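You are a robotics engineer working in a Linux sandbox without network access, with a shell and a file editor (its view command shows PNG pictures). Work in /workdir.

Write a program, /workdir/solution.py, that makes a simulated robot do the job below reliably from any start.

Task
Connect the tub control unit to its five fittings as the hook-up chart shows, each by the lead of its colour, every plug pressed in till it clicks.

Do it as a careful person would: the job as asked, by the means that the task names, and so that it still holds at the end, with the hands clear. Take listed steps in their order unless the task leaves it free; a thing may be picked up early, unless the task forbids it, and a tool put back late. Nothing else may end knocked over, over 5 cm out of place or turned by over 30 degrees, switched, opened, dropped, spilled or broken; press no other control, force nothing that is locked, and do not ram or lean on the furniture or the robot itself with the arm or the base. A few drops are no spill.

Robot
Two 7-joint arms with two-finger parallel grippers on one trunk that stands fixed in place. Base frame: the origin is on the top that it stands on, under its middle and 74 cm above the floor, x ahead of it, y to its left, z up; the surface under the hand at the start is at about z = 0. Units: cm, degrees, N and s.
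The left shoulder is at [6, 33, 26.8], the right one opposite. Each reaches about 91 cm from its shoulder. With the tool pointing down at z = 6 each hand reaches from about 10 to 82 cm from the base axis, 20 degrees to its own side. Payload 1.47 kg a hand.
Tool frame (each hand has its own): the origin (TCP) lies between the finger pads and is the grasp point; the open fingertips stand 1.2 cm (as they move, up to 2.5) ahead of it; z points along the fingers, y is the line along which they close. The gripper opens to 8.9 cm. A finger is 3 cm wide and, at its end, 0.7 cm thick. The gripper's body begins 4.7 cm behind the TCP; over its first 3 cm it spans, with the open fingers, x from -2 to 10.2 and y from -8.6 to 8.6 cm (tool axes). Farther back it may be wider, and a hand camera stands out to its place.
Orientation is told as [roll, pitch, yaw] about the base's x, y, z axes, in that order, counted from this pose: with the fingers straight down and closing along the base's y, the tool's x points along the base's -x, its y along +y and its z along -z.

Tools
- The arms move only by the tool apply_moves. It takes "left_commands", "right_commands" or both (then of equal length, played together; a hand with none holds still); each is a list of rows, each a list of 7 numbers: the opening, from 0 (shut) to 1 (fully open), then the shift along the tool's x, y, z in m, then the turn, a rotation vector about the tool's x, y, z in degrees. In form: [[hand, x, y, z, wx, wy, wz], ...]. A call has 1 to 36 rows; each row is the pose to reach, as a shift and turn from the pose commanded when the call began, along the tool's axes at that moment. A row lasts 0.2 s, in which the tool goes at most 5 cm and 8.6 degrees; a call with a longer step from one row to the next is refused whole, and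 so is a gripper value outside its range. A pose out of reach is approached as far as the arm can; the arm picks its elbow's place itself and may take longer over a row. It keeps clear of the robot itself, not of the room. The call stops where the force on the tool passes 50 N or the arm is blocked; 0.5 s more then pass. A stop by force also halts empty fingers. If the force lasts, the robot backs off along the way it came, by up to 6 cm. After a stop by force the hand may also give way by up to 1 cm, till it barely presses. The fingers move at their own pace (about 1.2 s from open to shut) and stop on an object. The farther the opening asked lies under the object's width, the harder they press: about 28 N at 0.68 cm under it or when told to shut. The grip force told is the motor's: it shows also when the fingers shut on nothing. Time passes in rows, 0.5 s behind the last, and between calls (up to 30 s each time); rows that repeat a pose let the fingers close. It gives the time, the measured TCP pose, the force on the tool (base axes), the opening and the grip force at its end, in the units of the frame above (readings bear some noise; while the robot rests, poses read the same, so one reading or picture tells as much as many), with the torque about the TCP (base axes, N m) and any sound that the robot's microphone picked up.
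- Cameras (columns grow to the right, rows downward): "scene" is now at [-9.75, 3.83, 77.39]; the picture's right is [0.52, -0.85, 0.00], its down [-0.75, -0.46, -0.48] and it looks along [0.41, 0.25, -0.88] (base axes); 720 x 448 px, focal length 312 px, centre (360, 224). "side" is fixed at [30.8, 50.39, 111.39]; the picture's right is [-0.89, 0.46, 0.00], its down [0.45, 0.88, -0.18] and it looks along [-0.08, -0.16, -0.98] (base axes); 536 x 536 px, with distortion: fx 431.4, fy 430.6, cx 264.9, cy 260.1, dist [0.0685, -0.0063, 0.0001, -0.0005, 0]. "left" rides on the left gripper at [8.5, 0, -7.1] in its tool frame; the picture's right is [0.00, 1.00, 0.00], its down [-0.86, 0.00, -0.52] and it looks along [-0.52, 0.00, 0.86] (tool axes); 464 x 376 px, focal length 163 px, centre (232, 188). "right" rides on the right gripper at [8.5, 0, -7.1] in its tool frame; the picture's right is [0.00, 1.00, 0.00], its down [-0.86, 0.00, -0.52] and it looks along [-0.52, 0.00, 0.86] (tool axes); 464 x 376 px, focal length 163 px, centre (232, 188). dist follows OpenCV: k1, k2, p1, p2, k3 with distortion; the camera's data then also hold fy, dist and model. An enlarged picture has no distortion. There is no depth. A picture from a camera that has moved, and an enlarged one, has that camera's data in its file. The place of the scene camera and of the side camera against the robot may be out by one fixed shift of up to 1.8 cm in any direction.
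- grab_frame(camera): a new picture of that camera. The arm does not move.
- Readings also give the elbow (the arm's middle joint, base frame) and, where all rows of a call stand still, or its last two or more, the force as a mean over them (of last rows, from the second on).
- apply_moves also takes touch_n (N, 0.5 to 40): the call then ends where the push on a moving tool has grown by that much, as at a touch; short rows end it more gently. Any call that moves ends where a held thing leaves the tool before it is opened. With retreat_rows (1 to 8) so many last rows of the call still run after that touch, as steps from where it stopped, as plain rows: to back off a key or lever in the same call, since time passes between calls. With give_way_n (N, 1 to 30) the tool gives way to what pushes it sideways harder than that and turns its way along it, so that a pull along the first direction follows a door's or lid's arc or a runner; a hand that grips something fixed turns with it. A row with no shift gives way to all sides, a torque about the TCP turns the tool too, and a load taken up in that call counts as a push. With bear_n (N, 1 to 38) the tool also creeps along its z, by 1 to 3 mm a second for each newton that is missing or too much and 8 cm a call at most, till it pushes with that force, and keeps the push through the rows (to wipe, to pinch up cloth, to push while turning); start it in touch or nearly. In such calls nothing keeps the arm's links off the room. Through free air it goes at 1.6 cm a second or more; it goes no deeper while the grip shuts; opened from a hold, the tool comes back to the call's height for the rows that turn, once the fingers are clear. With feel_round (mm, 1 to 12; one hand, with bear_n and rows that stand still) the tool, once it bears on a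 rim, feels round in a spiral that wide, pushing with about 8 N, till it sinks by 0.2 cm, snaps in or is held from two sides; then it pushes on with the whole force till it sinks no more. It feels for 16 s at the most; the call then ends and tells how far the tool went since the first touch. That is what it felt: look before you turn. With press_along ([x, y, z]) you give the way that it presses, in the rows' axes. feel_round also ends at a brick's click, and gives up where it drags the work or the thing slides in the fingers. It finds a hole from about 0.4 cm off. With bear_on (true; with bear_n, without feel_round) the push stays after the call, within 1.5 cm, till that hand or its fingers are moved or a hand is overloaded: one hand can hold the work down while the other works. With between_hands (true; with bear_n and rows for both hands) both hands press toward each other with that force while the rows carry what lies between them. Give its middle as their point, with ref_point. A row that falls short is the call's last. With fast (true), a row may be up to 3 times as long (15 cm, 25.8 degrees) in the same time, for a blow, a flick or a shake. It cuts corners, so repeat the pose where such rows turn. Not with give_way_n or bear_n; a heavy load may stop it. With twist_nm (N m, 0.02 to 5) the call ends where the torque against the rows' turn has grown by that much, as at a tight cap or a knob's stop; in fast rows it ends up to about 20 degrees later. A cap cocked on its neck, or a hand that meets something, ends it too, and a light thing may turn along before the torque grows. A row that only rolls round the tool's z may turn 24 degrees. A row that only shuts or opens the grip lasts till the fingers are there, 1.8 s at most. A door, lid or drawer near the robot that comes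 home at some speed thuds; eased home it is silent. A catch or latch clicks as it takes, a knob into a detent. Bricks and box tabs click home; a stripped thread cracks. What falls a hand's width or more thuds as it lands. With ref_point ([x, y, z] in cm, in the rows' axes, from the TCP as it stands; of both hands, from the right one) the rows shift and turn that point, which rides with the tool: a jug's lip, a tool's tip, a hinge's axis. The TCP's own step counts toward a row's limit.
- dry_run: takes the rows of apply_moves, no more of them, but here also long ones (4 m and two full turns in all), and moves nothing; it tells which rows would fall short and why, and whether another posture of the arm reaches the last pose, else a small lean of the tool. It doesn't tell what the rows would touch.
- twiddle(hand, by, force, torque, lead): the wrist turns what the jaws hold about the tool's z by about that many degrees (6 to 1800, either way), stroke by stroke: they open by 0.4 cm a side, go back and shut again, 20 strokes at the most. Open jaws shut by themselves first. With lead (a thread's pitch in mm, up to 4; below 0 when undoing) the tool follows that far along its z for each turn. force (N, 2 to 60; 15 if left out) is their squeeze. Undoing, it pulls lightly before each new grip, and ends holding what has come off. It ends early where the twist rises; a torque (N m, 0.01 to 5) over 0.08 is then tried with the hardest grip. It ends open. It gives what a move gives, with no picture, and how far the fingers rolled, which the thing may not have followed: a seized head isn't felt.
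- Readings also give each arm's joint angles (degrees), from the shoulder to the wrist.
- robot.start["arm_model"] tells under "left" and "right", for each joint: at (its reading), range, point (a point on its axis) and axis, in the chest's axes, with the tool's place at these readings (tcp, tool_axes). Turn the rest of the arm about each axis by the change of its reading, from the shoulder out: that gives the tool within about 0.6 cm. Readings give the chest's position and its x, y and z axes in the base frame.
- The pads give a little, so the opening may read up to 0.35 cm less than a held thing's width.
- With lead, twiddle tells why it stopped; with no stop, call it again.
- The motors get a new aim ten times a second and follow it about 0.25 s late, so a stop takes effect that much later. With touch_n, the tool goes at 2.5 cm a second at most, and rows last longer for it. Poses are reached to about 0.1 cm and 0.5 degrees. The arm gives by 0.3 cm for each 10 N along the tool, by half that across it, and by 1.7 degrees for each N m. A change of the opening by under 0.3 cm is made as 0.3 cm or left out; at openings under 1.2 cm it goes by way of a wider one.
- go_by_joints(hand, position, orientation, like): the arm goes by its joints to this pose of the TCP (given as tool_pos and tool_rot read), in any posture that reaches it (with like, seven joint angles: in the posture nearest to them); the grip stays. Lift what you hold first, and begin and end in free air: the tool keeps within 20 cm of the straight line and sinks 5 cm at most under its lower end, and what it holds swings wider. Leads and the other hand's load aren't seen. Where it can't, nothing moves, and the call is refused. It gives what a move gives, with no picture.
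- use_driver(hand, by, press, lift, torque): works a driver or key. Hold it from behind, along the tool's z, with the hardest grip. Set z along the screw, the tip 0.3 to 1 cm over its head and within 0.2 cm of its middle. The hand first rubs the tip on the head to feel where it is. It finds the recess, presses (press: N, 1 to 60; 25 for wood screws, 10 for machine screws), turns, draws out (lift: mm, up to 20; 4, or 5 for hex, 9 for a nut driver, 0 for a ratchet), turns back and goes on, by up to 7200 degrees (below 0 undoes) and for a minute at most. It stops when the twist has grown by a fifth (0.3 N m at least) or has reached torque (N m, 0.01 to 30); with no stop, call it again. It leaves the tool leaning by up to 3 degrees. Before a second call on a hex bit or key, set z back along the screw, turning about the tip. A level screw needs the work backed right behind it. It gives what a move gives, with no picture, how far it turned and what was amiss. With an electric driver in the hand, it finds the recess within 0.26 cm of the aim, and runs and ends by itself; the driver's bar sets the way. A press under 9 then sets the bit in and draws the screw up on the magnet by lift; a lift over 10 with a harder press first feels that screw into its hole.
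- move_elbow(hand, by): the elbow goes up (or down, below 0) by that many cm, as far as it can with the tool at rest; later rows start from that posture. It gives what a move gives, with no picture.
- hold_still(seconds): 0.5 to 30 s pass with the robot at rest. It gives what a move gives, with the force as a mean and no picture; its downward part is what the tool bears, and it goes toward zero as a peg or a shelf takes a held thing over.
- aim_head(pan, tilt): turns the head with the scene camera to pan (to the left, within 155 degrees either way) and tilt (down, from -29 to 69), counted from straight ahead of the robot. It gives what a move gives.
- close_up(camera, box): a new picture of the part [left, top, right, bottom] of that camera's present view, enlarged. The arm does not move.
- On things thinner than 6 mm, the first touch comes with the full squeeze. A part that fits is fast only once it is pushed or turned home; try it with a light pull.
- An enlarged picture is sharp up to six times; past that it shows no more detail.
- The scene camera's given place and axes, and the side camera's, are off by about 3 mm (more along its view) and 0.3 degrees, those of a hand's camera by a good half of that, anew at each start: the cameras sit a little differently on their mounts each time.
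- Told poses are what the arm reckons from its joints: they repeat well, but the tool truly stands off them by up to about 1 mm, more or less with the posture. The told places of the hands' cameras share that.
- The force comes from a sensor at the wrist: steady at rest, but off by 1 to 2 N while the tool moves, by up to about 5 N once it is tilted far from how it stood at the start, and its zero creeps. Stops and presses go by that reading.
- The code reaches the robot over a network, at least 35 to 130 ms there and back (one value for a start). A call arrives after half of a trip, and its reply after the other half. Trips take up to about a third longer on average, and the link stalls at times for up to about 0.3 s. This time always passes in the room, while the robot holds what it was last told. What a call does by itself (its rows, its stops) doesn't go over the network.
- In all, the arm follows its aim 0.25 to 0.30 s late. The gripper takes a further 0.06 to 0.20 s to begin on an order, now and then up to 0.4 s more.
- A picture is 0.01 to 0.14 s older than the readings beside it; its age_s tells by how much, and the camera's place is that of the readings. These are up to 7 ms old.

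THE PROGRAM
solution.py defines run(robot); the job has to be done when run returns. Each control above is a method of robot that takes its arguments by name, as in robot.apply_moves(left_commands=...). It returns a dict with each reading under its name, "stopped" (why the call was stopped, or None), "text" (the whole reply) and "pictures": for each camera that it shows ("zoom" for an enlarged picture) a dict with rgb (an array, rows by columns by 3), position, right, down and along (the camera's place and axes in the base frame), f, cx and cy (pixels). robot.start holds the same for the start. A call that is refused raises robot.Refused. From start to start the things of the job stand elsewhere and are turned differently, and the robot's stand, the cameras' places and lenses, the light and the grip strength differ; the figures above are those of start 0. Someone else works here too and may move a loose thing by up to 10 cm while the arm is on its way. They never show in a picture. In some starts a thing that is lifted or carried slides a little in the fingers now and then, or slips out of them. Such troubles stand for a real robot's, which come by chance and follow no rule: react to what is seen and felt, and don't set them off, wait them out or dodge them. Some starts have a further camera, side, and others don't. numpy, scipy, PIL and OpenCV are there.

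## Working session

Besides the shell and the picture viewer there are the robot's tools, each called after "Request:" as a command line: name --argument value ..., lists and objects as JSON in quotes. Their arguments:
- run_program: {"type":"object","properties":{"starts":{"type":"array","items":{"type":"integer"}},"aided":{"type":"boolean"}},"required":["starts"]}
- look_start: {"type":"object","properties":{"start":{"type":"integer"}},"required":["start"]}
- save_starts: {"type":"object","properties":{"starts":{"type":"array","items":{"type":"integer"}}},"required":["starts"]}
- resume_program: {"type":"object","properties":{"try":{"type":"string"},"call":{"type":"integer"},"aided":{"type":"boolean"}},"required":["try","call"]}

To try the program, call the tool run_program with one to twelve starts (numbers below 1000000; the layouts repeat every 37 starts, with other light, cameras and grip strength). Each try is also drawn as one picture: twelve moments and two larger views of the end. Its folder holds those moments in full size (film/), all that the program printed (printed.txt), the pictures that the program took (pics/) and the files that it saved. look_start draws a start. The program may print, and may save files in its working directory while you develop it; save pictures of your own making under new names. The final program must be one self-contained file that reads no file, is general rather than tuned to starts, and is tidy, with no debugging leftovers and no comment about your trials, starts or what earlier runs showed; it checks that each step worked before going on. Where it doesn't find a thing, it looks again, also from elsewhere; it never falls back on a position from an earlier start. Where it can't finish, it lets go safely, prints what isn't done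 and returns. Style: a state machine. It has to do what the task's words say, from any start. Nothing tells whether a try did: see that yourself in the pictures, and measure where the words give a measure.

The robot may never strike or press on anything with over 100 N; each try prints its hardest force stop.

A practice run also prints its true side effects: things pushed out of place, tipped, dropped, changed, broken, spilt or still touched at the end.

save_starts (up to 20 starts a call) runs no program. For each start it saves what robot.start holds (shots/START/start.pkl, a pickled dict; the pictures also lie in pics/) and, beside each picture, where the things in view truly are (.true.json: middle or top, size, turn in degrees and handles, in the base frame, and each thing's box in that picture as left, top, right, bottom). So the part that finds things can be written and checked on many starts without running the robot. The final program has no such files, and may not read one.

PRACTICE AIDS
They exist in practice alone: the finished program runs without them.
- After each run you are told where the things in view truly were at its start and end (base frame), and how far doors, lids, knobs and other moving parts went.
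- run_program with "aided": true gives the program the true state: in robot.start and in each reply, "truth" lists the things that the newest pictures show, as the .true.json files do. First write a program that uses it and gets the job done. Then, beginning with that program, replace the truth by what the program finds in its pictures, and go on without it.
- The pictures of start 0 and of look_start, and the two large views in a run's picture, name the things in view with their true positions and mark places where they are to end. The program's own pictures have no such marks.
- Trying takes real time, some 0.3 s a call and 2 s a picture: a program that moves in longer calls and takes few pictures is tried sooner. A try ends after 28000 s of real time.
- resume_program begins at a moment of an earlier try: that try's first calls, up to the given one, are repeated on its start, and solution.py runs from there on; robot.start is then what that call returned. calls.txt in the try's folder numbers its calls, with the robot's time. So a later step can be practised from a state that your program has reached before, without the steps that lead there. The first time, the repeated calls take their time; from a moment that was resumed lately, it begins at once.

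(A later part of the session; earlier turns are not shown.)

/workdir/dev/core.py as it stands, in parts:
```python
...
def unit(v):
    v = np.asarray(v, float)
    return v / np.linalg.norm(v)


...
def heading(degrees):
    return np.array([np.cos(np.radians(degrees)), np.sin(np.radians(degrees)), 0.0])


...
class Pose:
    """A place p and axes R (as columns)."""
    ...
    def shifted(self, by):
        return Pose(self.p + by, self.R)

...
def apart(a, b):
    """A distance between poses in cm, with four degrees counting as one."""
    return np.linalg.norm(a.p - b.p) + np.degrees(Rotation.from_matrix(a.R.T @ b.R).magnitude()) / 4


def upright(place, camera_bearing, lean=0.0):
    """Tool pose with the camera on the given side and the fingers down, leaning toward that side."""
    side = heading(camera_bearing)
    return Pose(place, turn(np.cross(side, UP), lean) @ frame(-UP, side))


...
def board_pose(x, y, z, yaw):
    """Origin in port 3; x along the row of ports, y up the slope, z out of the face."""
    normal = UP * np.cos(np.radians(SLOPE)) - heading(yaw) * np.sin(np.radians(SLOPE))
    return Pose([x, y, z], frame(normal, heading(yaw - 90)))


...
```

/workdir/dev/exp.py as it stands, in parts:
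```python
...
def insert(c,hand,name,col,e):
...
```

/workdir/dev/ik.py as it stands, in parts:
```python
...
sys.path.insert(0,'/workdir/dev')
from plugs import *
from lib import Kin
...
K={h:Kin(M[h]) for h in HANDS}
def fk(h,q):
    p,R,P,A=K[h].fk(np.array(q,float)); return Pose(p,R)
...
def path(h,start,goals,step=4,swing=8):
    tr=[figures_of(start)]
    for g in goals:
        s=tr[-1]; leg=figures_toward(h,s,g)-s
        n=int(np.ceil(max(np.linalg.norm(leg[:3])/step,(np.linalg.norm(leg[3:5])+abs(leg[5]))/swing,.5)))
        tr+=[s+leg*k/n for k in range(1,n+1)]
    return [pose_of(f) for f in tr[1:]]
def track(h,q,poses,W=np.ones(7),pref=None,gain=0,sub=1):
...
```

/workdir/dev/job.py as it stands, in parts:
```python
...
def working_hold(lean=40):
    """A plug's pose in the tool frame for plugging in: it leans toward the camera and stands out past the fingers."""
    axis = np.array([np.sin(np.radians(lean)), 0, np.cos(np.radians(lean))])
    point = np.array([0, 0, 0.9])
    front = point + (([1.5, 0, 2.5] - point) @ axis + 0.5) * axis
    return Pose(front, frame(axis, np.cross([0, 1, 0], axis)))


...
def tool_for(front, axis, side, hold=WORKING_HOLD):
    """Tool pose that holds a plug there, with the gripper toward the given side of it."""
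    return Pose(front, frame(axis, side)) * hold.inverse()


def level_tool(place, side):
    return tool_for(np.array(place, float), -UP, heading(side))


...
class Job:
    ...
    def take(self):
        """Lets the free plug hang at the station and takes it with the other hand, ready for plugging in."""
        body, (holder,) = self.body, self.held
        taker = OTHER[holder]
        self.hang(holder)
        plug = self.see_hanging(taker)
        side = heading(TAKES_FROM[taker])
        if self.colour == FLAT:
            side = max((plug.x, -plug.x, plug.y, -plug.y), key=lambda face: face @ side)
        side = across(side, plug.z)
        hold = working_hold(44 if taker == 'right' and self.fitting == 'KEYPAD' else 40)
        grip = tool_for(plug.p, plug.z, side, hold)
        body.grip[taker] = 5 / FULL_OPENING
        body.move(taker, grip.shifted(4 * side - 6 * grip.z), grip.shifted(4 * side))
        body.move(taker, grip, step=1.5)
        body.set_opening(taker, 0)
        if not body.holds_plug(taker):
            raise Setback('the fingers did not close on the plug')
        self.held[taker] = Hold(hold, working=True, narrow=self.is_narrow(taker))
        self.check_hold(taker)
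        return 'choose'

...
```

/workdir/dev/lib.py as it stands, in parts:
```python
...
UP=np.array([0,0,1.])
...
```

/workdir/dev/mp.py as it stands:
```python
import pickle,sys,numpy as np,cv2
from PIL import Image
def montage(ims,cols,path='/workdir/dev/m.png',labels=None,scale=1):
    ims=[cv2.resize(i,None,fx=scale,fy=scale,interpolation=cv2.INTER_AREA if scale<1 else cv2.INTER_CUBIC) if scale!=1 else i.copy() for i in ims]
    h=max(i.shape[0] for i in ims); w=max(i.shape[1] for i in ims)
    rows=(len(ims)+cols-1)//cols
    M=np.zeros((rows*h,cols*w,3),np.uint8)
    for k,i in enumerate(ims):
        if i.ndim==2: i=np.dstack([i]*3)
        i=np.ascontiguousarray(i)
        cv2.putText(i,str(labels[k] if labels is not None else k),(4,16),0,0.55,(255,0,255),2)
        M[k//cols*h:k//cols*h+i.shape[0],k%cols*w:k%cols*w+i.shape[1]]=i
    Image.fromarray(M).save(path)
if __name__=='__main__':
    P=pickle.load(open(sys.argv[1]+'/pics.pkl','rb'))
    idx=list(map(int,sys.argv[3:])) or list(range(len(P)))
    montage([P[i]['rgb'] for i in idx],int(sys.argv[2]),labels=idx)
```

```bash
cd /workdir; cat > dev/lg.sh <<'E'
#!/bin/bash
# lg.sh run from to [width]
awk -v a=$2 -v b=$3 '{ if ($1 ~ /^[0-9]+$/) n=$1; if (n>=a && n<=b) print }' /workdir/runs/$1/log.txt | grep -v "close_up\|grab_frame\|move_elbow" | sed 's/apply_moves/mv/; s/, /,/g; s/  */ /g; s/stopped in row.*changed by as much.*/TOUCH/; s/ hand out of reach,approached as far as the arm can//' | cut -c1-${4:-170}
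E
chmod +x dev/lg.sh; for s in 0 4 6; do echo == $s; grep "# \[" runs/026_start$s/log.txt | tr -d '#\n' | sed 's/  */ /g; s/ r[0-9]*\]/]/g'; echo; done; grep -h "out of reach" runs/026_start[12]/log.txt | cut -c1-330 | head -8
```

```text
== 0
 [0 t0] survey [22 t29] pick blue [34 t52] take blue [47 t81] let_hang blue [52 t98] take blue [60 t117] recover blue [61 t118] take blue [71 t133] plug_port blue [95 t180] plug_fitting blue [115 t213] pick red [128 t238] take red [141 t267] let_hang red [146 t284] take red [157 t301] plug_port red [187 t352] recover red [189 t356] take red [201 t380] plug_port red [225 t422] plug_fitting red [226 t426] recover red [226 t426] plug_fitting red [227 t427] recover red [227 t427] plug_fitting red [228 t428] recover red
== 4
 [0 t0] survey [22 t28] pick blue [34 t48] take blue [47 t79] let_hang blue [52 t96] take blue [63 t112] plug_port blue [90 t166] recover blue [90 t166] plug_port blue [110 t198] recover blue [110 t198] plug_port blue [130 t229] recover blue [130 t229] plug_port blue [152 t262] recover blue
== 6
 [0 t0] survey [22 t30] pick blue [34 t53] take blue [47 t83] let_hang blue [52 t100] take blue [60 t118] recover blue [61 t120] take blue [71 t134] plug_port blue [95 t180] plug_fitting blue [114 t213] pick red [127 t237] take red [140 t265] let_hang red [145 t282] take red [156 t299] plug_port red [180 t335] recover red [180 t335] plug_port red [204 t372] recover red [204 t372] plug_port red [228 t409] recover red [228 t409] plug_port red [252 t446] recover red
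   # SETBACK a pose was out of reach
193 apply_moves t357.8 | r n13 p[30.69, 44.42, 21.38] F[-0.1, -0.1, -0.5] w1.49 q[61, 71, 20, 22, 14, 64, 122] right hand out of reach, approached as far as the arm can: row 11 (row 11: the arm is stretched; short by 1.7 cm and 0.0 degrees)
   # SETBACK a pose was out of reach
194 apply_moves t358.7 | r n3 p[30.62, 44.53, 21.33] F[0.3, 0.0, -0.6] w1.49 q[60, 70, 21, 24, 13, 62, 122] right hand out of reach, approached as far as the arm can: row 1 (row 1: the arm is stretched; short by 1.7 cm and 0.0 degrees)
   # SETBACK a pose was out of reach
195 apply_moves t360.3 | r n3 p[30.37, 44.58, 21.14] F[0.0, -0.1, -0.2] w1.49 q[58, 68, 26, 30, 9, 59, 123] right hand out of reach, approached as far as the arm can: row 1 (row 1: the arm is stretched; short by 1.7 cm and 0.0 degrees)
   # SETBACK a pose was out of reach
187 apply_moves t340.2 | r n13 p[30.54, 44.43, 21.36] F[-0.2, -0.2, -0.1] w1.48 q[61, 72, 19, 21, 15, 64, 122] right hand out of reach, approached as far as the arm can: row 11 (row 11: the arm is stretched; short by 1.7 cm and 0.0 degrees)
```

```bash
cd /workdir; dev/lg.sh 026_start0 165 189; echo; dev/lg.sh 026_start4 71 90; echo; dev/lg.sh 026_start6 164 180
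```

```text
165 mv t315.5 | l n7 p[18.89,34.17,10.41] F[0.0,-0.1,-0.7] w1.44 q[-5,-61,28,179,10,74,-19] 
 # fit 32 check_hold red q0.92 mid [18.3 35.06 7.04] ax [ 0.35 0.04 -0.93] wide -113 d [-1.57 0.02 0.93] [ 1. -5. 0.] TRUE-mine [ 0.16 -0.01 -0.02] yaw -42.0 tilt 21 (min
167 mv t317.5 | l n5 p[18.92,34.13,10.4] F[-1.8,0.7,5.4] w1.44 q[-5,-61,28,178,10,74,-19] 
168 mv t318.5 | l n8 p[18.92,34.12,10.38] F[0.3,0.0,-0.8] w1.44 q[-5,-61,28,179,10,74,-19] TOUCH
169 mv t328.2 | l n10 p[19.47,34.37,9.7] F[-1.8,-1.8,6.2] w0.88 q[-8,-55,27,178,9,70,-18] the left tool went since the first touch: [0.54,0.34,-0.68] stopped in row 10 (l
170 hold_still t329.3 
171 mv t330.6 | l n3 p[19.51,34.36,9.69] F[-3.1,-0.6,5.8] w0.88 q[-8,-54,28,177,9,70,-18] 
172 mv t331.8 | l n3 p[19.68,34.25,9.67] F[-3.1,-0.5,9.7] w0.88 q[-8,-53,28,177,9,70,-18] 
173 mv t333.1 | l n3 p[19.84,34.18,9.63] F[-2.9,-1.3,13.0] w0.88 q[-8,-52,28,176,9,69,-18] 
174 mv t334.4 | l n3 p[19.99,34.08,9.62] F[-2.1,-1.8,16.8] w0.88 q[-8,-52,28,176,9,69,-18] 
175 mv t335.6 | l n3 p[20.2,34.0,9.56] F[-1.5,-2.7,18.4] w0.88 q[-9,-51,28,176,9,68,-17] 
176 mv t336.9 | l n3 p[20.44,33.97,9.48] F[-1.0,-4.3,20.0] w0.88 q[-9,-50,29,176,9,67,-17] 
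177 mv t338.1 | l n3 p[20.71,33.86,9.31] F[1.0,-3.2,19.8] w0.88 q[-9,-49,29,176,9,66,-17] 
178 mv t339.4 | l n3 p[20.86,33.82,9.15] F[1.1,-2.7,17.6] w0.88 q[-10,-48,29,175,9,66,-17] 
179 mv t340.8 | l n3 p[20.49,34.02,8.48] F[-0.3,-2.6,15.4] w0.84 q[-10,-46,29,176,9,64,-17] stops so far: 1,the hardest at 50 N stopped in row 3 (left hand): the force on
180 mv t342.0 | l n3 p[20.51,33.99,8.45] F[-5.1,0.3,6.5] w0.84 q[-10,-46,30,176,9,64,-16] stops so far: 1,the hardest at 50 N
181 mv t343.2 | l n3 p[20.51,33.99,8.45] F[-10.0,-0.8,12.4] w0.84 q[-10,-46,30,176,9,64,-16] stops so far: 1,the hardest at 50 N
182 mv t344.5 | l n3 p[20.52,33.99,8.44] F[-12.7,0.3,19.3] w0.84 q[-10,-46,30,176,9,64,-16] stops so far: 1,the hardest at 50 N
183 mv t345.7 | l n3 p[20.52,33.97,8.44] F[-15.9,4.5,27.3] w0.84 q[-10,-45,30,176,9,64,-16] stops so far: 1,the hardest at 50 N
184 mv t347.0 | l n3 p[20.53,33.97,8.44] F[-20.8,3.5,35.0] w0.84 q[-10,-45,30,175,8,64,-16] stops so far: 1,the hardest at 50 N
185 mv t348.2 | l n3 p[20.54,33.97,8.44] F[-23.4,4.6,41.9] w0.84 q[-10,-45,30,175,8,64,-16] stops so far: 1,the hardest at 50 N
186 mv t349.5 | l n3 p[20.43,34.03,8.4] F[-2.3,-1.8,5.0] w0.84 q[-9,-47,29,176,9,64,-16] stops so far: 1,the hardest at 50 N
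187 mv t351.7 | l n8 p[19.08,34.05,11.0] F[0.1,0.1,-0.7] w0.84 q[-7,-56,26,176,8,75,-18] stops so far: 1,the hardest at 50 N
 # SETBACK the plug did not click
 # [187 t352 r1076] recover red
188 mv t353.4 | l n2 p[19.08,34.05,10.99] F[0.1,0.1,-0.9] w3.52 q[-7,-56,26,176,8,75,-18] stops so far: 1,the hardest at 50 N
189 mv t356.2 | l n11 p[20.19,32.88,31.99] F[-0.0,0.0,-0.6] w3.52 q[-12,-56,18,141,-2,108,-24] stops so far: 1,the hardest at 50 N
 # [189 t356 r1104] take red

71 mv t126.8 | l n7 p[18.65,38.8,10.75] F[-0.1,0.2,-0.6] w1.51 q[-17,-54,-1,176,-5,72,-15] 
 # fit 16 check_hold blue q0.93 mid [18.17 38.88 8.45] ax [ 0.46 -0.01 -0.89] wide 180 d [-0.08 0.83 0. ] [ 2. 0. -0.] TRUE-mine [ 0.08 -0.05 0.14] yaw 0.0 tilt 24 (mine 
73 mv t128.6 | l n5 p[18.79,38.77,10.48] F[0.2,0.3,-0.4] w1.51 q[-17,-53,-1,176,-5,71,-15] 
74 mv t130.1 | l n9 p[19.08,38.8,9.97] F[0.0,0.3,0.3] w1.51 q[-17,-51,0,176,-5,69,-15] TOUCH
75 mv t147.3 | l n10 p[19.12,38.78,9.95] F[-3.0,-0.5,7.1] w1.48 q[-16,-50,0,176,-5,69,-14] the left tool went since the first touch: [0.03,-0.03,-0.02]
76 hold_still t148.4 
77 mv t149.6 | l n3 p[19.13,38.78,9.96] F[-6.8,2.3,13.3] w1.48 q[-16,-50,0,176,-5,68,-14] 
78 mv t150.8 | l n3 p[19.17,38.78,9.95] F[-11.1,0.8,20.4] w1.48 q[-16,-49,-1,176,-5,68,-14] 
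79 mv t152.0 | l n3 p[19.19,38.79,9.95] F[-13.9,0.0,26.5] w1.48 q[-16,-49,-1,176,-5,68,-14] 
80 mv t153.2 | l n3 p[19.22,38.79,9.96] F[-18.0,-2.4,33.6] w1.48 q[-16,-48,-1,175,-5,68,-14] 
81 mv t154.4 | l n3 p[19.36,38.79,9.84] F[-17.8,0.5,34.5] w1.48 q[-16,-48,0,176,-5,68,-14] 
82 mv t155.6 | l n3 p[19.43,38.79,9.69] F[-17.0,-1.5,34.8] w1.48 q[-16,-47,0,176,-5,67,-14] 
83 mv t156.8 | l n3 p[19.6,38.8,9.42] F[-15.3,0.6,32.7] w1.51 q[-16,-46,0,176,-5,66,-14] 
84 mv t158.0 | l n3 p[19.69,38.81,9.33] F[-16.0,-1.0,35.4] w1.48 q[-16,-46,0,176,-5,66,-14] 
85 mv t159.2 | l n3 p[19.84,38.8,9.08] F[-14.5,-0.0,33.2] w1.48 q[-16,-45,0,176,-5,65,-13] 
86 mv t160.4 | l n3 p[19.94,38.8,8.96] F[-15.0,0.4,35.3] w1.48 q[-16,-44,0,176,-5,64,-13] 
87 mv t161.7 | l n3 p[20.03,38.8,8.86] F[-14.8,0.4,35.5] w1.51 q[-16,-44,0,176,-5,64,-13] 
88 mv t162.9 | l n3 p[20.03,38.78,8.24] F[-11.1,2.1,25.5] w1.48 q[-16,-43,0,176,-5,62,-13] 
89 mv t164.1 | l n3 p[19.79,38.69,8.18] F[-0.6,0.5,1.9] w1.48 q[-16,-45,0,177,-5,62,-13] 
90 mv t166.5 | l n9 p[18.42,38.71,11.18] F[-0.2,0.3,-0.2] w1.48 q[-17,-55,-1,176,-5,74,-15] 
 # SETBACK the plug did not click
 # [90 t166 r424] recover blue
 # [90 t166 r424] plug_port blue

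164 mv t313.5 | l n7 p[18.9,34.12,10.41] F[0.5,-0.3,-0.2] w1.44 q[0,-60,22,179,5,74,-15] 
 # fit 32 check_hold red q0.94 mid [20.09 33.76 9.94] ax [ 0.49 -0.05 -0.87] wide -113 d [ 1.53 -0.06 -0.95] [-0. 5. 0.] TRUE-mine [-0.18 0.05 0.04] yaw -46.0 tilt 24 (mi
166 mv t315.4 | l n5 p[18.98,34.17,10.22] F[0.8,-0.2,0.1] w1.44 q[-1,-59,22,179,5,73,-15] 
167 mv t317.7 | l n8 p[19.47,34.2,9.03] F[0.6,-0.0,0.3] w1.44 q[-2,-55,23,180,5,68,-14] 
168 hold_still t318.9 
169 mv t320.1 | l n3 p[19.51,34.21,8.81] F[0.8,-0.1,0.3] w1.44 q[-2,-54,23,180,6,68,-14] 
170 mv t321.4 | l n3 p[19.67,34.19,8.74] F[0.6,-0.1,0.6] w1.44 q[-2,-54,23,180,5,67,-14] 
171 mv t322.7 | l n3 p[19.67,34.18,8.73] F[-2.8,0.9,7.1] w1.44 q[-2,-54,23,180,5,67,-14] 
172 mv t324.0 | l n3 p[19.68,34.19,8.74] F[-8.7,-0.2,15.0] w1.44 q[-2,-54,23,180,5,67,-14] 
173 mv t325.3 | l n3 p[19.85,34.11,8.78] F[-12.6,-0.4,22.1] w1.44 q[-2,-53,23,179,5,66,-14] 
174 mv t326.6 | l n3 p[19.9,34.06,8.76] F[-12.8,-0.8,26.2] w1.44 q[-2,-53,23,179,5,66,-14] 
175 mv t328.1 | l n3 p[20.13,33.98,8.76] F[-12.4,-1.2,30.5] w1.44 q[-2,-52,23,179,5,66,-14] 
176 mv t329.3 | l n3 p[20.34,33.88,8.66] F[-12.7,-2.4,33.4] w1.44 q[-2,-52,23,179,5,65,-14] 
177 mv t330.6 | l n3 p[20.43,33.85,8.59] F[-13.0,-2.8,36.3] w1.44 q[-2,-51,23,179,6,64,-14] 
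178 mv t331.9 | l n3 p[20.52,33.83,8.53] F[-16.3,1.4,42.9] w1.44 q[-3,-50,24,178,5,64,-14] 
179 mv t333.1 | l n3 p[19.85,34.18,8.3] F[0.6,-0.4,1.5] w1.44 q[-2,-52,24,180,5,65,-14] 
180 mv t335.4 | l n8 p[18.54,34.18,10.99] F[0.5,-0.2,-0.2] w1.44 q[0,-62,21,179,5,76,-15] 
 # SETBACK the plug did not click
 # [180 t335 r976] recover red
 # [180 t335 r976] plug_port red
```

```bash
cd /workdir; for s in 0 1 2 4 5 6; do echo == $s; grep "check_hold\|SETBACK the hang\|SETBACK the fing" runs/026_start$s/log.txt | sed 's/.*check_hold //; s/mid.* d \[/[/; s/yaw.*//; s/  */ /g; s/TRUE-mine/T/; s/# SETBACK the hanging.*/HANG/' | tr '\n' '|' | cut -c1-900; echo; done; dev/lg.sh 026_start2 164 178 110
```

```text
== 0
blue q0.94 [ 0.01 -0.02 -0.09] [-0. -3. -0.] T [ 0.09 -0. 0.02] | HANG|blue q0.93 [ 0. -0.09 0.03] [6. 0. 0.] T [0.04 0.08 0.05] |blue q0.94 [ 0.01 -0.15 0.06] [6. 0. 0.] T [-0.01 0.1 -0.02] |blue q0.92 [-0.13 0.02 -0.04] [-0. 5. 0.] T [ 0.13 -0.08 0.01] |red q0.93 [-0.33 0.04 0.01] [0. 0. 0.] T [ 0.33 -0.05 -0.06] |red q0.92 [-1.83 -0.04 1.01] [ 1. 5. -0.] T [ 0.36 0.05 -0.07] |red q0.92 [-1.57 0.02 0.93] [ 1. -5. 0.] T [ 0.16 -0.01 -0.02] |red q0.93 [-0.18 0.02 0. ] [-0. -1. -0.] T [ 0.24 -0.02 -0.06] |red q0.94 [-0.02 0.02 0.07] [-0. -1. -0.] T [ 0.14 0.02 -0.07] |

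== 1
blue q0.90 [-0.17 -0.02 -0.02] [-0. -2. -0.] T [-0.02 -0.04 -0.02] | HANG|blue q0.90 [ 0.06 -0.12 0.03] [2. 0. 0.] T [-0.06 0.11 -0.07] |blue q0.94 [ 0.05 -0. 0.08] [4. 0. 0.] T [-0.1 -0. -0.06] |blue q0.87 [ 0.3 -0.01 -0.12] [-0. -3. 0.] T [-0.46 -0.06 0.15] |red q0.92 [-0.27 -0.01 0.04] [0. 2. 0.] T [ 0.31 0.02 -0.03] | HANG|red q0.92 [-0.31 0.02 0.11] [-0. 1. 0.] T [ 0.19 0.01 -0.14] |red q0.93 [-0.15 0.02 0.11] [-0. 3. 0.] T [ 0.13 -0. -0.02] |

== 2
blue q0.92 [ 0.28 0.02 -0.12] [ 0. -3. 0.] T [-0.21 -0.01 0.12] | HANG|blue q0.85 [-0.01 -0.32 -0.07] [10. -0. -0.] T [-0.02 0.27 0.03] |blue q0.94 [ 0.01 -0.1 0.04] [ 3. -0. 0.] T [-0.01 0.13 -0. ] |blue q0.88 [ 0.17 0.01 -0.09] [ 0. -3. -0.] T [-0.16 -0. -0.03] |red q0.92 [-0.15 0.04 0.06] [-0. 0. -0.] T [ 0.07 -0.05 -0.02] |red q0.93 [ 0.18 0.02 -0.02] [ 0. 2. -0.] T [ 0.15 -0.02 0.03] |red q0.94 [ 0.31 -0.01 -0.03] [0. 2. 0.] T [-0.02 -0.03 -0.03] |

== 4
blue q0.67 [-0.41 0. 0.36] [ 1. -1. -0.] T [ 0.29 0.05 -0.01] |blue q0.80 [-0.05 0.36 -0.13] [ 2. 0. -0.] T [0.08 0.47 0.16] |blue q0.93 [-0.08 0.83 0. ] [ 2. 0. -0.] T [ 0.08 -0.05 0.14] |blue q0.90 [-0.06 -0.43 -2.07] [ 8. -0. -0.] T [0.02 1.4 0.08] |blue q0.91 [-0.04 -0.31 -2.06] [ 7. -0. -0.] T [-0. 1.21 0.12] |blue q0.89 [-0.05 -0.39 -2.06] [ 7. -0. -0.] T [-0.01 1.25 0.15] |

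== 5
 # SETBACK the fingers did not close on the plug|blue q0.92 [-0.4 -0.02 0.04] [ 0. -3. -0.] T [ 0.32 -0.07 -0.01] | HANG|blue q0.88 [0.04 0.2 0.07] [3. 0. 0.] T [-0.02 -0.28 -0. ] |blue q0.94 [ 0.01 -0.11 0.02] [5. 0. 0.] T [-0.06 0.09 -0.01] |blue q0.89 [0.05 0.01 0.01] [ 0. -3. 0.] T [-0.14 -0.04 0.06] |red q0.93 [-0.13 -0. -0.05] [ 0. -1. 0.] T [ 0.27 -0. -0.04] | HANG|red q0.93 [-0.18 0.01 0.12] [-0. 1. -0.] T [ 0.26 -0.01 -0.05] |red q0.93 [-0.07 0.05 0.11] [-0. 1. -0.] T [ 0.14 -0.05 -0.07] |

== 6
blue q0.70 [-0.47 -0.02 0.47] [-0. 15. 0.] T [ 0.27 0. -0.05] | HANG|blue q0.90 [-0.05 -0.06 0.01] [ 2. -0. -0.] T [0.03 0.09 0.1 ] |blue q0.95 [-0.05 -0.17 0.1 ] [ 5. -0. -0.] T [0. 0.13 0. ] |blue q0.92 [-0.31 -0.04 0.34] [ 0. 0. -0.] T [ 0.14 0.09 -0.04] |red q0.92 [-0.21 -0.03 0.04] [ 0. 3. -0.] T [ 0.21 0.04 -0.06] |red q0.93 [ 1.27 -0.04 -0.89] [-0. 2. 0.] T [ 0.17 -0.01 -0.03] |red q0.94 [ 1.53 -0.06 -0.95] [-0. 5. 0.] T [-0.18 0.05 0.04] |red q0.91 [ 2. -0.03 -1.36] [ 0. 12. -0.] T [-0.24 0.09 0.18] |red q0.90 [ 2.13 -0.02 -1.37] [ 0. 12. -0.] T [-0.29 0.08 0.1 ] |red q0.90 [ 1.99 -0.06 -1.36] [ 0. 12. -0.] T [-0.17 0.04 0.18] |

166 mv t294.4 | l n12 p[33.11,32.39,29.36] F[-0.4,1.0,-0.2] w1.48 q[-14,-6,14,114,1,112,0] | r n12 p[34.77,12.
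169 mv t298.4 | l n8 p[21.1,34.22,16.76] F[0.0,0.7,-0.7] w1.48 q[-8,-27,19,154,-5,90,-19] | r n8 p[28.93,14.91
170 mv t300.4 | l n7 p[18.8,34.05,10.46] F[-0.2,0.2,-0.4] w1.48 q[2,-60,19,179,3,74,-13] 
 # fit 32 check_hold red q0.94 mid [19.37 34.17 8.68] ax [ 0.46 -0.01 -0.89] wide -113 d [ 0.31 -0.01 -0.03] [
172 mv t302.2 | l n5 p[18.98,34.16,10.14] F[0.2,0.4,-0.1] w1.48 q[2,-58,19,179,3,73,-13] 
173 mv t303.7 | l n7 p[19.27,34.17,9.5] F[-0.2,0.7,0.8] w1.48 q[1,-56,19,179,3,70,-12] TOUCH
174 mv t315.9 | l n10 p[19.14,34.37,8.96] F[-2.9,1.2,6.8] w1.48 q[1,-55,18,180,2,69,-13] the left tool went si
175 hold_still t316.9 
176 mv t318.1 | l n3 p[19.15,34.37,8.97] F[-5.5,-0.9,7.7] w1.48 q[1,-55,18,180,2,69,-13] 
177 mv t319.3 | l n3 p[19.18,34.33,8.92] F[-7.9,2.3,13.2] w1.48 q[1,-54,19,180,2,68,-12] 
178 mv t320.5 | l n3 p[19.23,34.35,8.84] F[-10.4,-0.8,16.1] w1.48 q[1,-54,18,180,2,68,-13] 
```

```bash
cd /workdir; grep -h -B1 "SETBACK a pose" runs/026_start1/log.txt | head -1 | cut -c1-300; ls runs/026_start6/film | tail -5; python3 - <<'E'
import sys,glob,cv2,pickle
sys.path.insert(0,'/workdir/dev')
from mp import montage
from PIL import Image
import numpy as np
ims=[]
for s in (2,6):
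    fs=sorted(glob.glob('/workdir/runs/026_start%d/film/*.png'%s))
    for f in (fs[7],fs[8]):
        im=np.array(Image.open(f).convert('RGB')); print(im.shape); ims.append(im)
montage(ims,4,scale=0.6)
E
```

```text
118 apply_moves t209.6 | r n7 p[27.82, 31.45, 14.95] F[-0.1, -0.0, -0.7] w2.81 q[80, 30, -6, 116, 17, -17, 138] 
07_213s.png
08_251s.png
09_314s.png
10_367s.png
11_446s.png
(400, 640, 3)
(400, 640, 3)
(400, 640, 3)
(400, 640, 3)
```

View /workdir/dev/m.png

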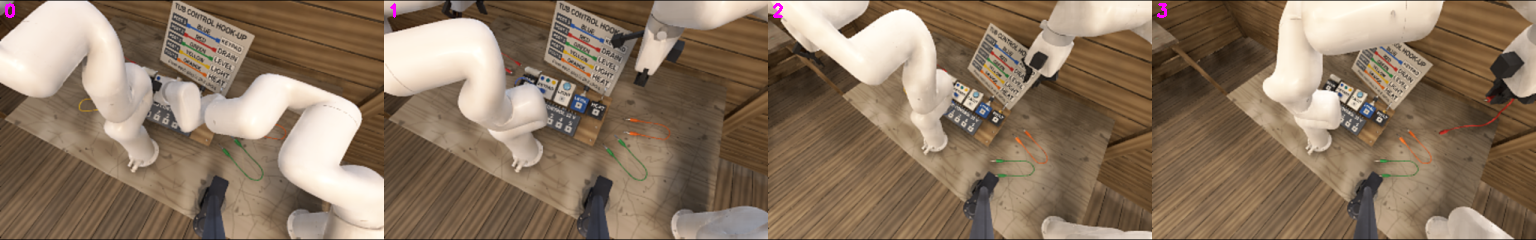

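```bash
cd /workdir; cat > dev/sim2.py <<'E'
from ik import *
from job import *
B=board_pose(20.55,30,5.4,0)
def sock(n,e,h,H,tilt=0): 
    S=B.at([*SOCKETS[n],0]); ax=unit(B.z*(1-tilt)+UP*tilt)
    return tool_for(S+ax*h,-ax,B.R@heading(e),H)
def go(h,q,tag,*goals):
    Q=track(h,q,path(h,fk(h,q),goals,2,4)); rng=K[h].rng
    m=np.minimum(Q-rng[:,0],rng[:,1]-Q); i=np.unravel_index(m.argmin(),m.shape)
    print(' %-6s'%tag,Q[-1].round().astype(int),'margin %.0f(j%d) q4min %.0f |q6|min %.0f maxstep %.0f'%(m.min(),i[1]+1,Q[:,3].min(),np.abs(Q[:,5]).min(),np.abs(np.diff(Q,axis=0)).max()),'err %.1f'%apart(fk(h,Q[-1]),goals[-1]))
    return Q[-1]
if __name__=='__main__':
  for q0 in ([27,11,30,116,45,45,87],[-16,40,83,118,-9,34,123],[70,20,-40,116,70,60,75]):
    print(q0); H=working_hold(44)
    q=go('right',np.array(q0,float),'above',sock('KEYPAD',0,7,H,0.6)); q=go('right',q,'seat',sock('KEYPAD',0,2.2,H),sock('KEYPAD',0,0,H))
    T=fk('right',q); q=go('right',q,'off',T.shifted(3.5*B.z+5*B.x)); q=go('right',q,'away',Pose(T.p+3.5*B.z+9*B.x+10*UP,sock('KEYPAD',0,7,H,0.6).R),upright([36,8,37],-10))
  for n,e,y in (('DRAIN',30,34.4),('LEVEL',45,30),('LIGHT',50,25.6),('HEAT',35,21.2)):
   for tilt in (0,0.5):
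    print(n,tilt); H=working_hold(40)
    q=track('right',np.array([27,11,30,116,45,45,87.]),path('right',fk('right',[27,11,30,116,45,45,87]),[level_tool([28.5,y-19,19],-60)]))[-1]
    q=go('right',q,'above',sock(n,e,8,H,tilt)); q=go('right',q,'seat',sock(n,e,2.2,H),sock(n,e,0,H))
    T=fk('right',q); s=B.R@heading(e); q=go('right',q,'away',T.shifted(3.5*B.z+5*s),Pose(T.p+3.5*B.z+9*s+10*UP,sock(n,e,7,H,tilt).R),upright([36,8,37],-10))
E
cd dev; sed -i 's/^from plugs import \*/from plugs import */' ik.py; python3 sim2.py
```

```text
[27, 11, 30, 116, 45, 45, 87]
 above  [ 67  32   7  98  20   6 139] margin 36(j7) q4min 98 |q6|min 6 maxstep 4 err 0.0
 seat   [ 83  41 -10 101  15 -11 143] margin 32(j7) q4min 99 |q6|min 0 maxstep 4 err 0.0
 off    [ 85  30 -11 115  15 -13 141] margin 33(j7) q4min 105 |q6|min 12 maxstep 4 err 0.0
 away   [43  7 12 85 -1 88 65] margin 33(j7) q4min 85 |q6|min 1 maxstep 6 err 0.0
[-16, 40, 83, 118, -9, 34, 123]
 above  [ 50  35  24  98 -22   6 171] margin 4(j7) q4min 98 |q6|min 6 maxstep 6 err 0.0
 seat   [ 83  42 -18  99 -31 -11 187] margin -12(j7) q4min 99 |q6|min 0 maxstep 9 err 0.0
 off    [ 90  31 -25 113 -31 -13 187] margin -12(j7) q4min 103 |q6|min 12 maxstep 4 err 0.0
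 away   [ -9  21  79  85 -20  91  78] margin -12(j7) q4min 85 |q6|min 0 maxstep 15 err 0.0
[70, 20, -40, 116, 70, 60, 75]
 above  [100  37 -32  92  68  19 108] margin 64(j4) q4min 92 |q6|min 19 maxstep 4 err 0.0
 seat   [ 95  45 -19  89  83  -2  82] margin 70(j7) q4min 89 |q6|min 0 maxstep 5 err 0.0
 off    [ 94  34 -15  99 100  -6  62] margin 75(j5) q4min 92 |q6|min 4 maxstep 5 err 0.0
 away   [ 97  10 -49  85   7  88  59] margin 58(j7) q4min 85 |q6|min 1 maxstep 9 err 0.0
DRAIN 0
 above  [ 69  54  10  54  -1  39 126] margin 49(j7) q4min 54 |q6|min 29 maxstep 10 err 0.0
 seat   [ 67  62  11  52   0  34 122] margin 50(j7) q4min 52 |q6|min 34 maxstep 2 err 0.0
 away   [40  7 15 85 -2 88 65] margin 54(j7) q4min 58 |q6|min 30 maxstep 5 err 0.0
DRAIN 0.5
 above  [ 65  64  16  36   7  52 122] margin 39(j4) q4min 36 |q6|min 36 maxstep 16 err 0.0
 seat   [ 67  62  10  52   1  34 121] margin 45(j4) q4min 42 |q6|min 34 maxstep 5 err 0.0
 away   [38  7 18 85 -2 88 65] margin 55(j7) q4min 58 |q6|min 30 maxstep 5 err 0.0
LEVEL 0
 above  [ 33   9  34 120  21  31  89] margin 53(j4) q4min 120 |q6|min 31 maxstep 5 err 0.0
 seat   [ 33  20  32 121  18  22  84] margin 60(j4) q4min 121 |q6|min 22 maxstep 3 err 0.0
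 away   [23  8 34 85 -5 88 67] margin 58(j4) q4min 85 |q6|min 24 maxstep 3 err 0.0
LEVEL 0.5
 above  [ 30  14  32 112  30  43  82] margin 54(j4) q4min 112 |q6|min 43 maxstep 4 err 0.0
 seat   [ 36  19  29 120  21  22  83] margin 60(j4) q4min 114 |q6|min 22 maxstep 5 err 0.0
 away   [27  8 30 85 -4 88 67] margin 58(j4) q4min 85 |q6|min 24 maxstep 5 err 0.0
LIGHT 0
 above  [ 42  25  30 100   6  38  98] margin 48(j4) q4min 100 |q6|min 36 maxstep 6 err 0.0
 seat   [ 42  33  28 100   5  31  94] margin 78(j7) q4min 100 |q6|min 31 maxstep 2 err 0.0
 away   [27  8 30 85 -4 88 67] margin 78(j4) q4min 85 |q6|min 32 maxstep 3 err 0.0
LIGHT 0.5
 above  [39 30 30 91 18 49 91] margin 49(j4) q4min 91 |q6|min 46 maxstep 5 err 0.0
 seat   [ 45  32  24 100   8  31  91] margin 81(j4) q4min 94 |q6|min 31 maxstep 4 err 0.0
 away   [29  8 27 85 -3 88 66] margin 78(j4) q4min 85 |q6|min 33 maxstep 4 err 0.0
HEAT 0
 above  [ 23  -9  41 138  46  27  75] margin 41(j4) q4min 138 |q6|min 27 maxstep 5 err 0.0
 seat   [ 23   7  41 137  49  14  65] margin 43(j4) q4min 137 |q6|min 14 maxstep 4 err 0.0
 away   [16  9 43 85 -6 88 68] margin 41(j4) q4min 85 |q6|min 17 maxstep 4 err 0.0
HEAT 0.5
 above  [ 22  -3  33 130  47  40  74] margin 43(j4) q4min 130 |q6|min 40 maxstep 4 err 0.0
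 seat   [ 26   7  37 137  49  14  64] margin 43(j4) q4min 132 |q6|min 14 maxstep 6 err 0.0
 away   [21  8 36 85 -5 88 67] margin 41(j4) q4min 85 |q6|min 17 maxstep 6 err 0.0
```

```bash
cd /workdir; for s in 4 5 6; do dev/lg.sh 026_start$s 40 47 200 | grep "fit\|w[12]\.[0-9]* " | sed 's/see_hanging//; s/ d \[.*TRUE/ T/' | head -5; done
```

```text
 # fit 2  blue q0.90 mid [ 36.8 -19.73 17.55] ax [ 0.01 0.06 -1. ] wide -117 T-mine [-0.23 -0.22 0.42] yaw -121.0 tilt 5 (mine 4)
 # fit 4  blue q0.90 mid [ 36.8 -19.73 17.55] ax [ 0.01 0.06 -1. ] wide -117 T-mine [-0.23 -0.22 0.42] yaw -121.0 tilt 5 (mine 4)
 # fit 6  blue q0.90 mid [ 36.8 -19.73 17.55] ax [ 0.01 0.06 -1. ] wide -117 T-mine [-0.23 -0.22 0.42] yaw -121.0 tilt 5 (mine 4)
46 mv t79.2 | r n2 p[37.38,-20.13,19.33] F[-0.2,-0.3,-0.2] w1.71 q[2,7,3,119,24,93,23] 
 # fit 8 check_hold blue q0.67 mid [ 36.47 -19.53 17.15] ax [ 0. 0.08 -1. ] wide -117 T-mine [ 0.29 0.05 -0.01] yaw -116.0 tilt 5 (mine 4)
 # fit 2  blue q0.90 mid [ 38.29 -15.07 15.98] ax [-0.06 0.02 -1. ] wide -132 T-mine [0.16 0.17 0.02] yaw -153.0 tilt 4 (mine 4)
 # fit 4  blue q0.90 mid [ 38.29 -15.07 15.98] ax [-0.06 0.02 -1. ] wide -132 T-mine [0.16 0.17 0.02] yaw -153.0 tilt 4 (mine 4)
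 # fit 6  blue q0.90 mid [ 38.29 -15.07 15.98] ax [-0.06 0.02 -1. ] wide -132 T-mine [0.16 0.17 0.02] yaw -153.0 tilt 4 (mine 4)
46 mv t77.5 | r n2 p[38.89,-15.52,17.72] F[0.0,0.2,0.0] w2.11 q[3,9,4,121,32,87,38] 
 # fit 2  blue q0.92 mid [ 38.08 -16.82 17.27] ax [ 0. 0.06 -1. ] wide -120 T-mine [-0.21 -0.21 0.33] yaw -122.0 tilt 5 (mine 4)
 # fit 4  blue q0.86 mid [ 38.15 -16.89 17.38] ax [ 0.04 0.01 -1. ] wide 179 T-mine [-0.38 0.18 0.43] yaw -122.0 tilt 5 (mine 2)
 # fit 6  blue q0.92 mid [ 38.08 -16.82 17.27] ax [ 0. 0.06 -1. ] wide -120 T-mine [-0.21 -0.21 0.33] yaw -122.0 tilt 5 (mine 4)
46 mv t83.3 | r n2 p[38.61,-17.26,19.12] F[0.1,-0.0,0.1] w1.70 q[3,9,5,117,27,92,27] 
 # fit 8 check_hold blue q0.70 mid [ 37.67 -16.56 16.84] ax [ 0.22 -0.06 -0.97] wide -119 T-mine [ 0.27 0. -0.05] yaw -120.0 tilt 4 (mine 13)
```

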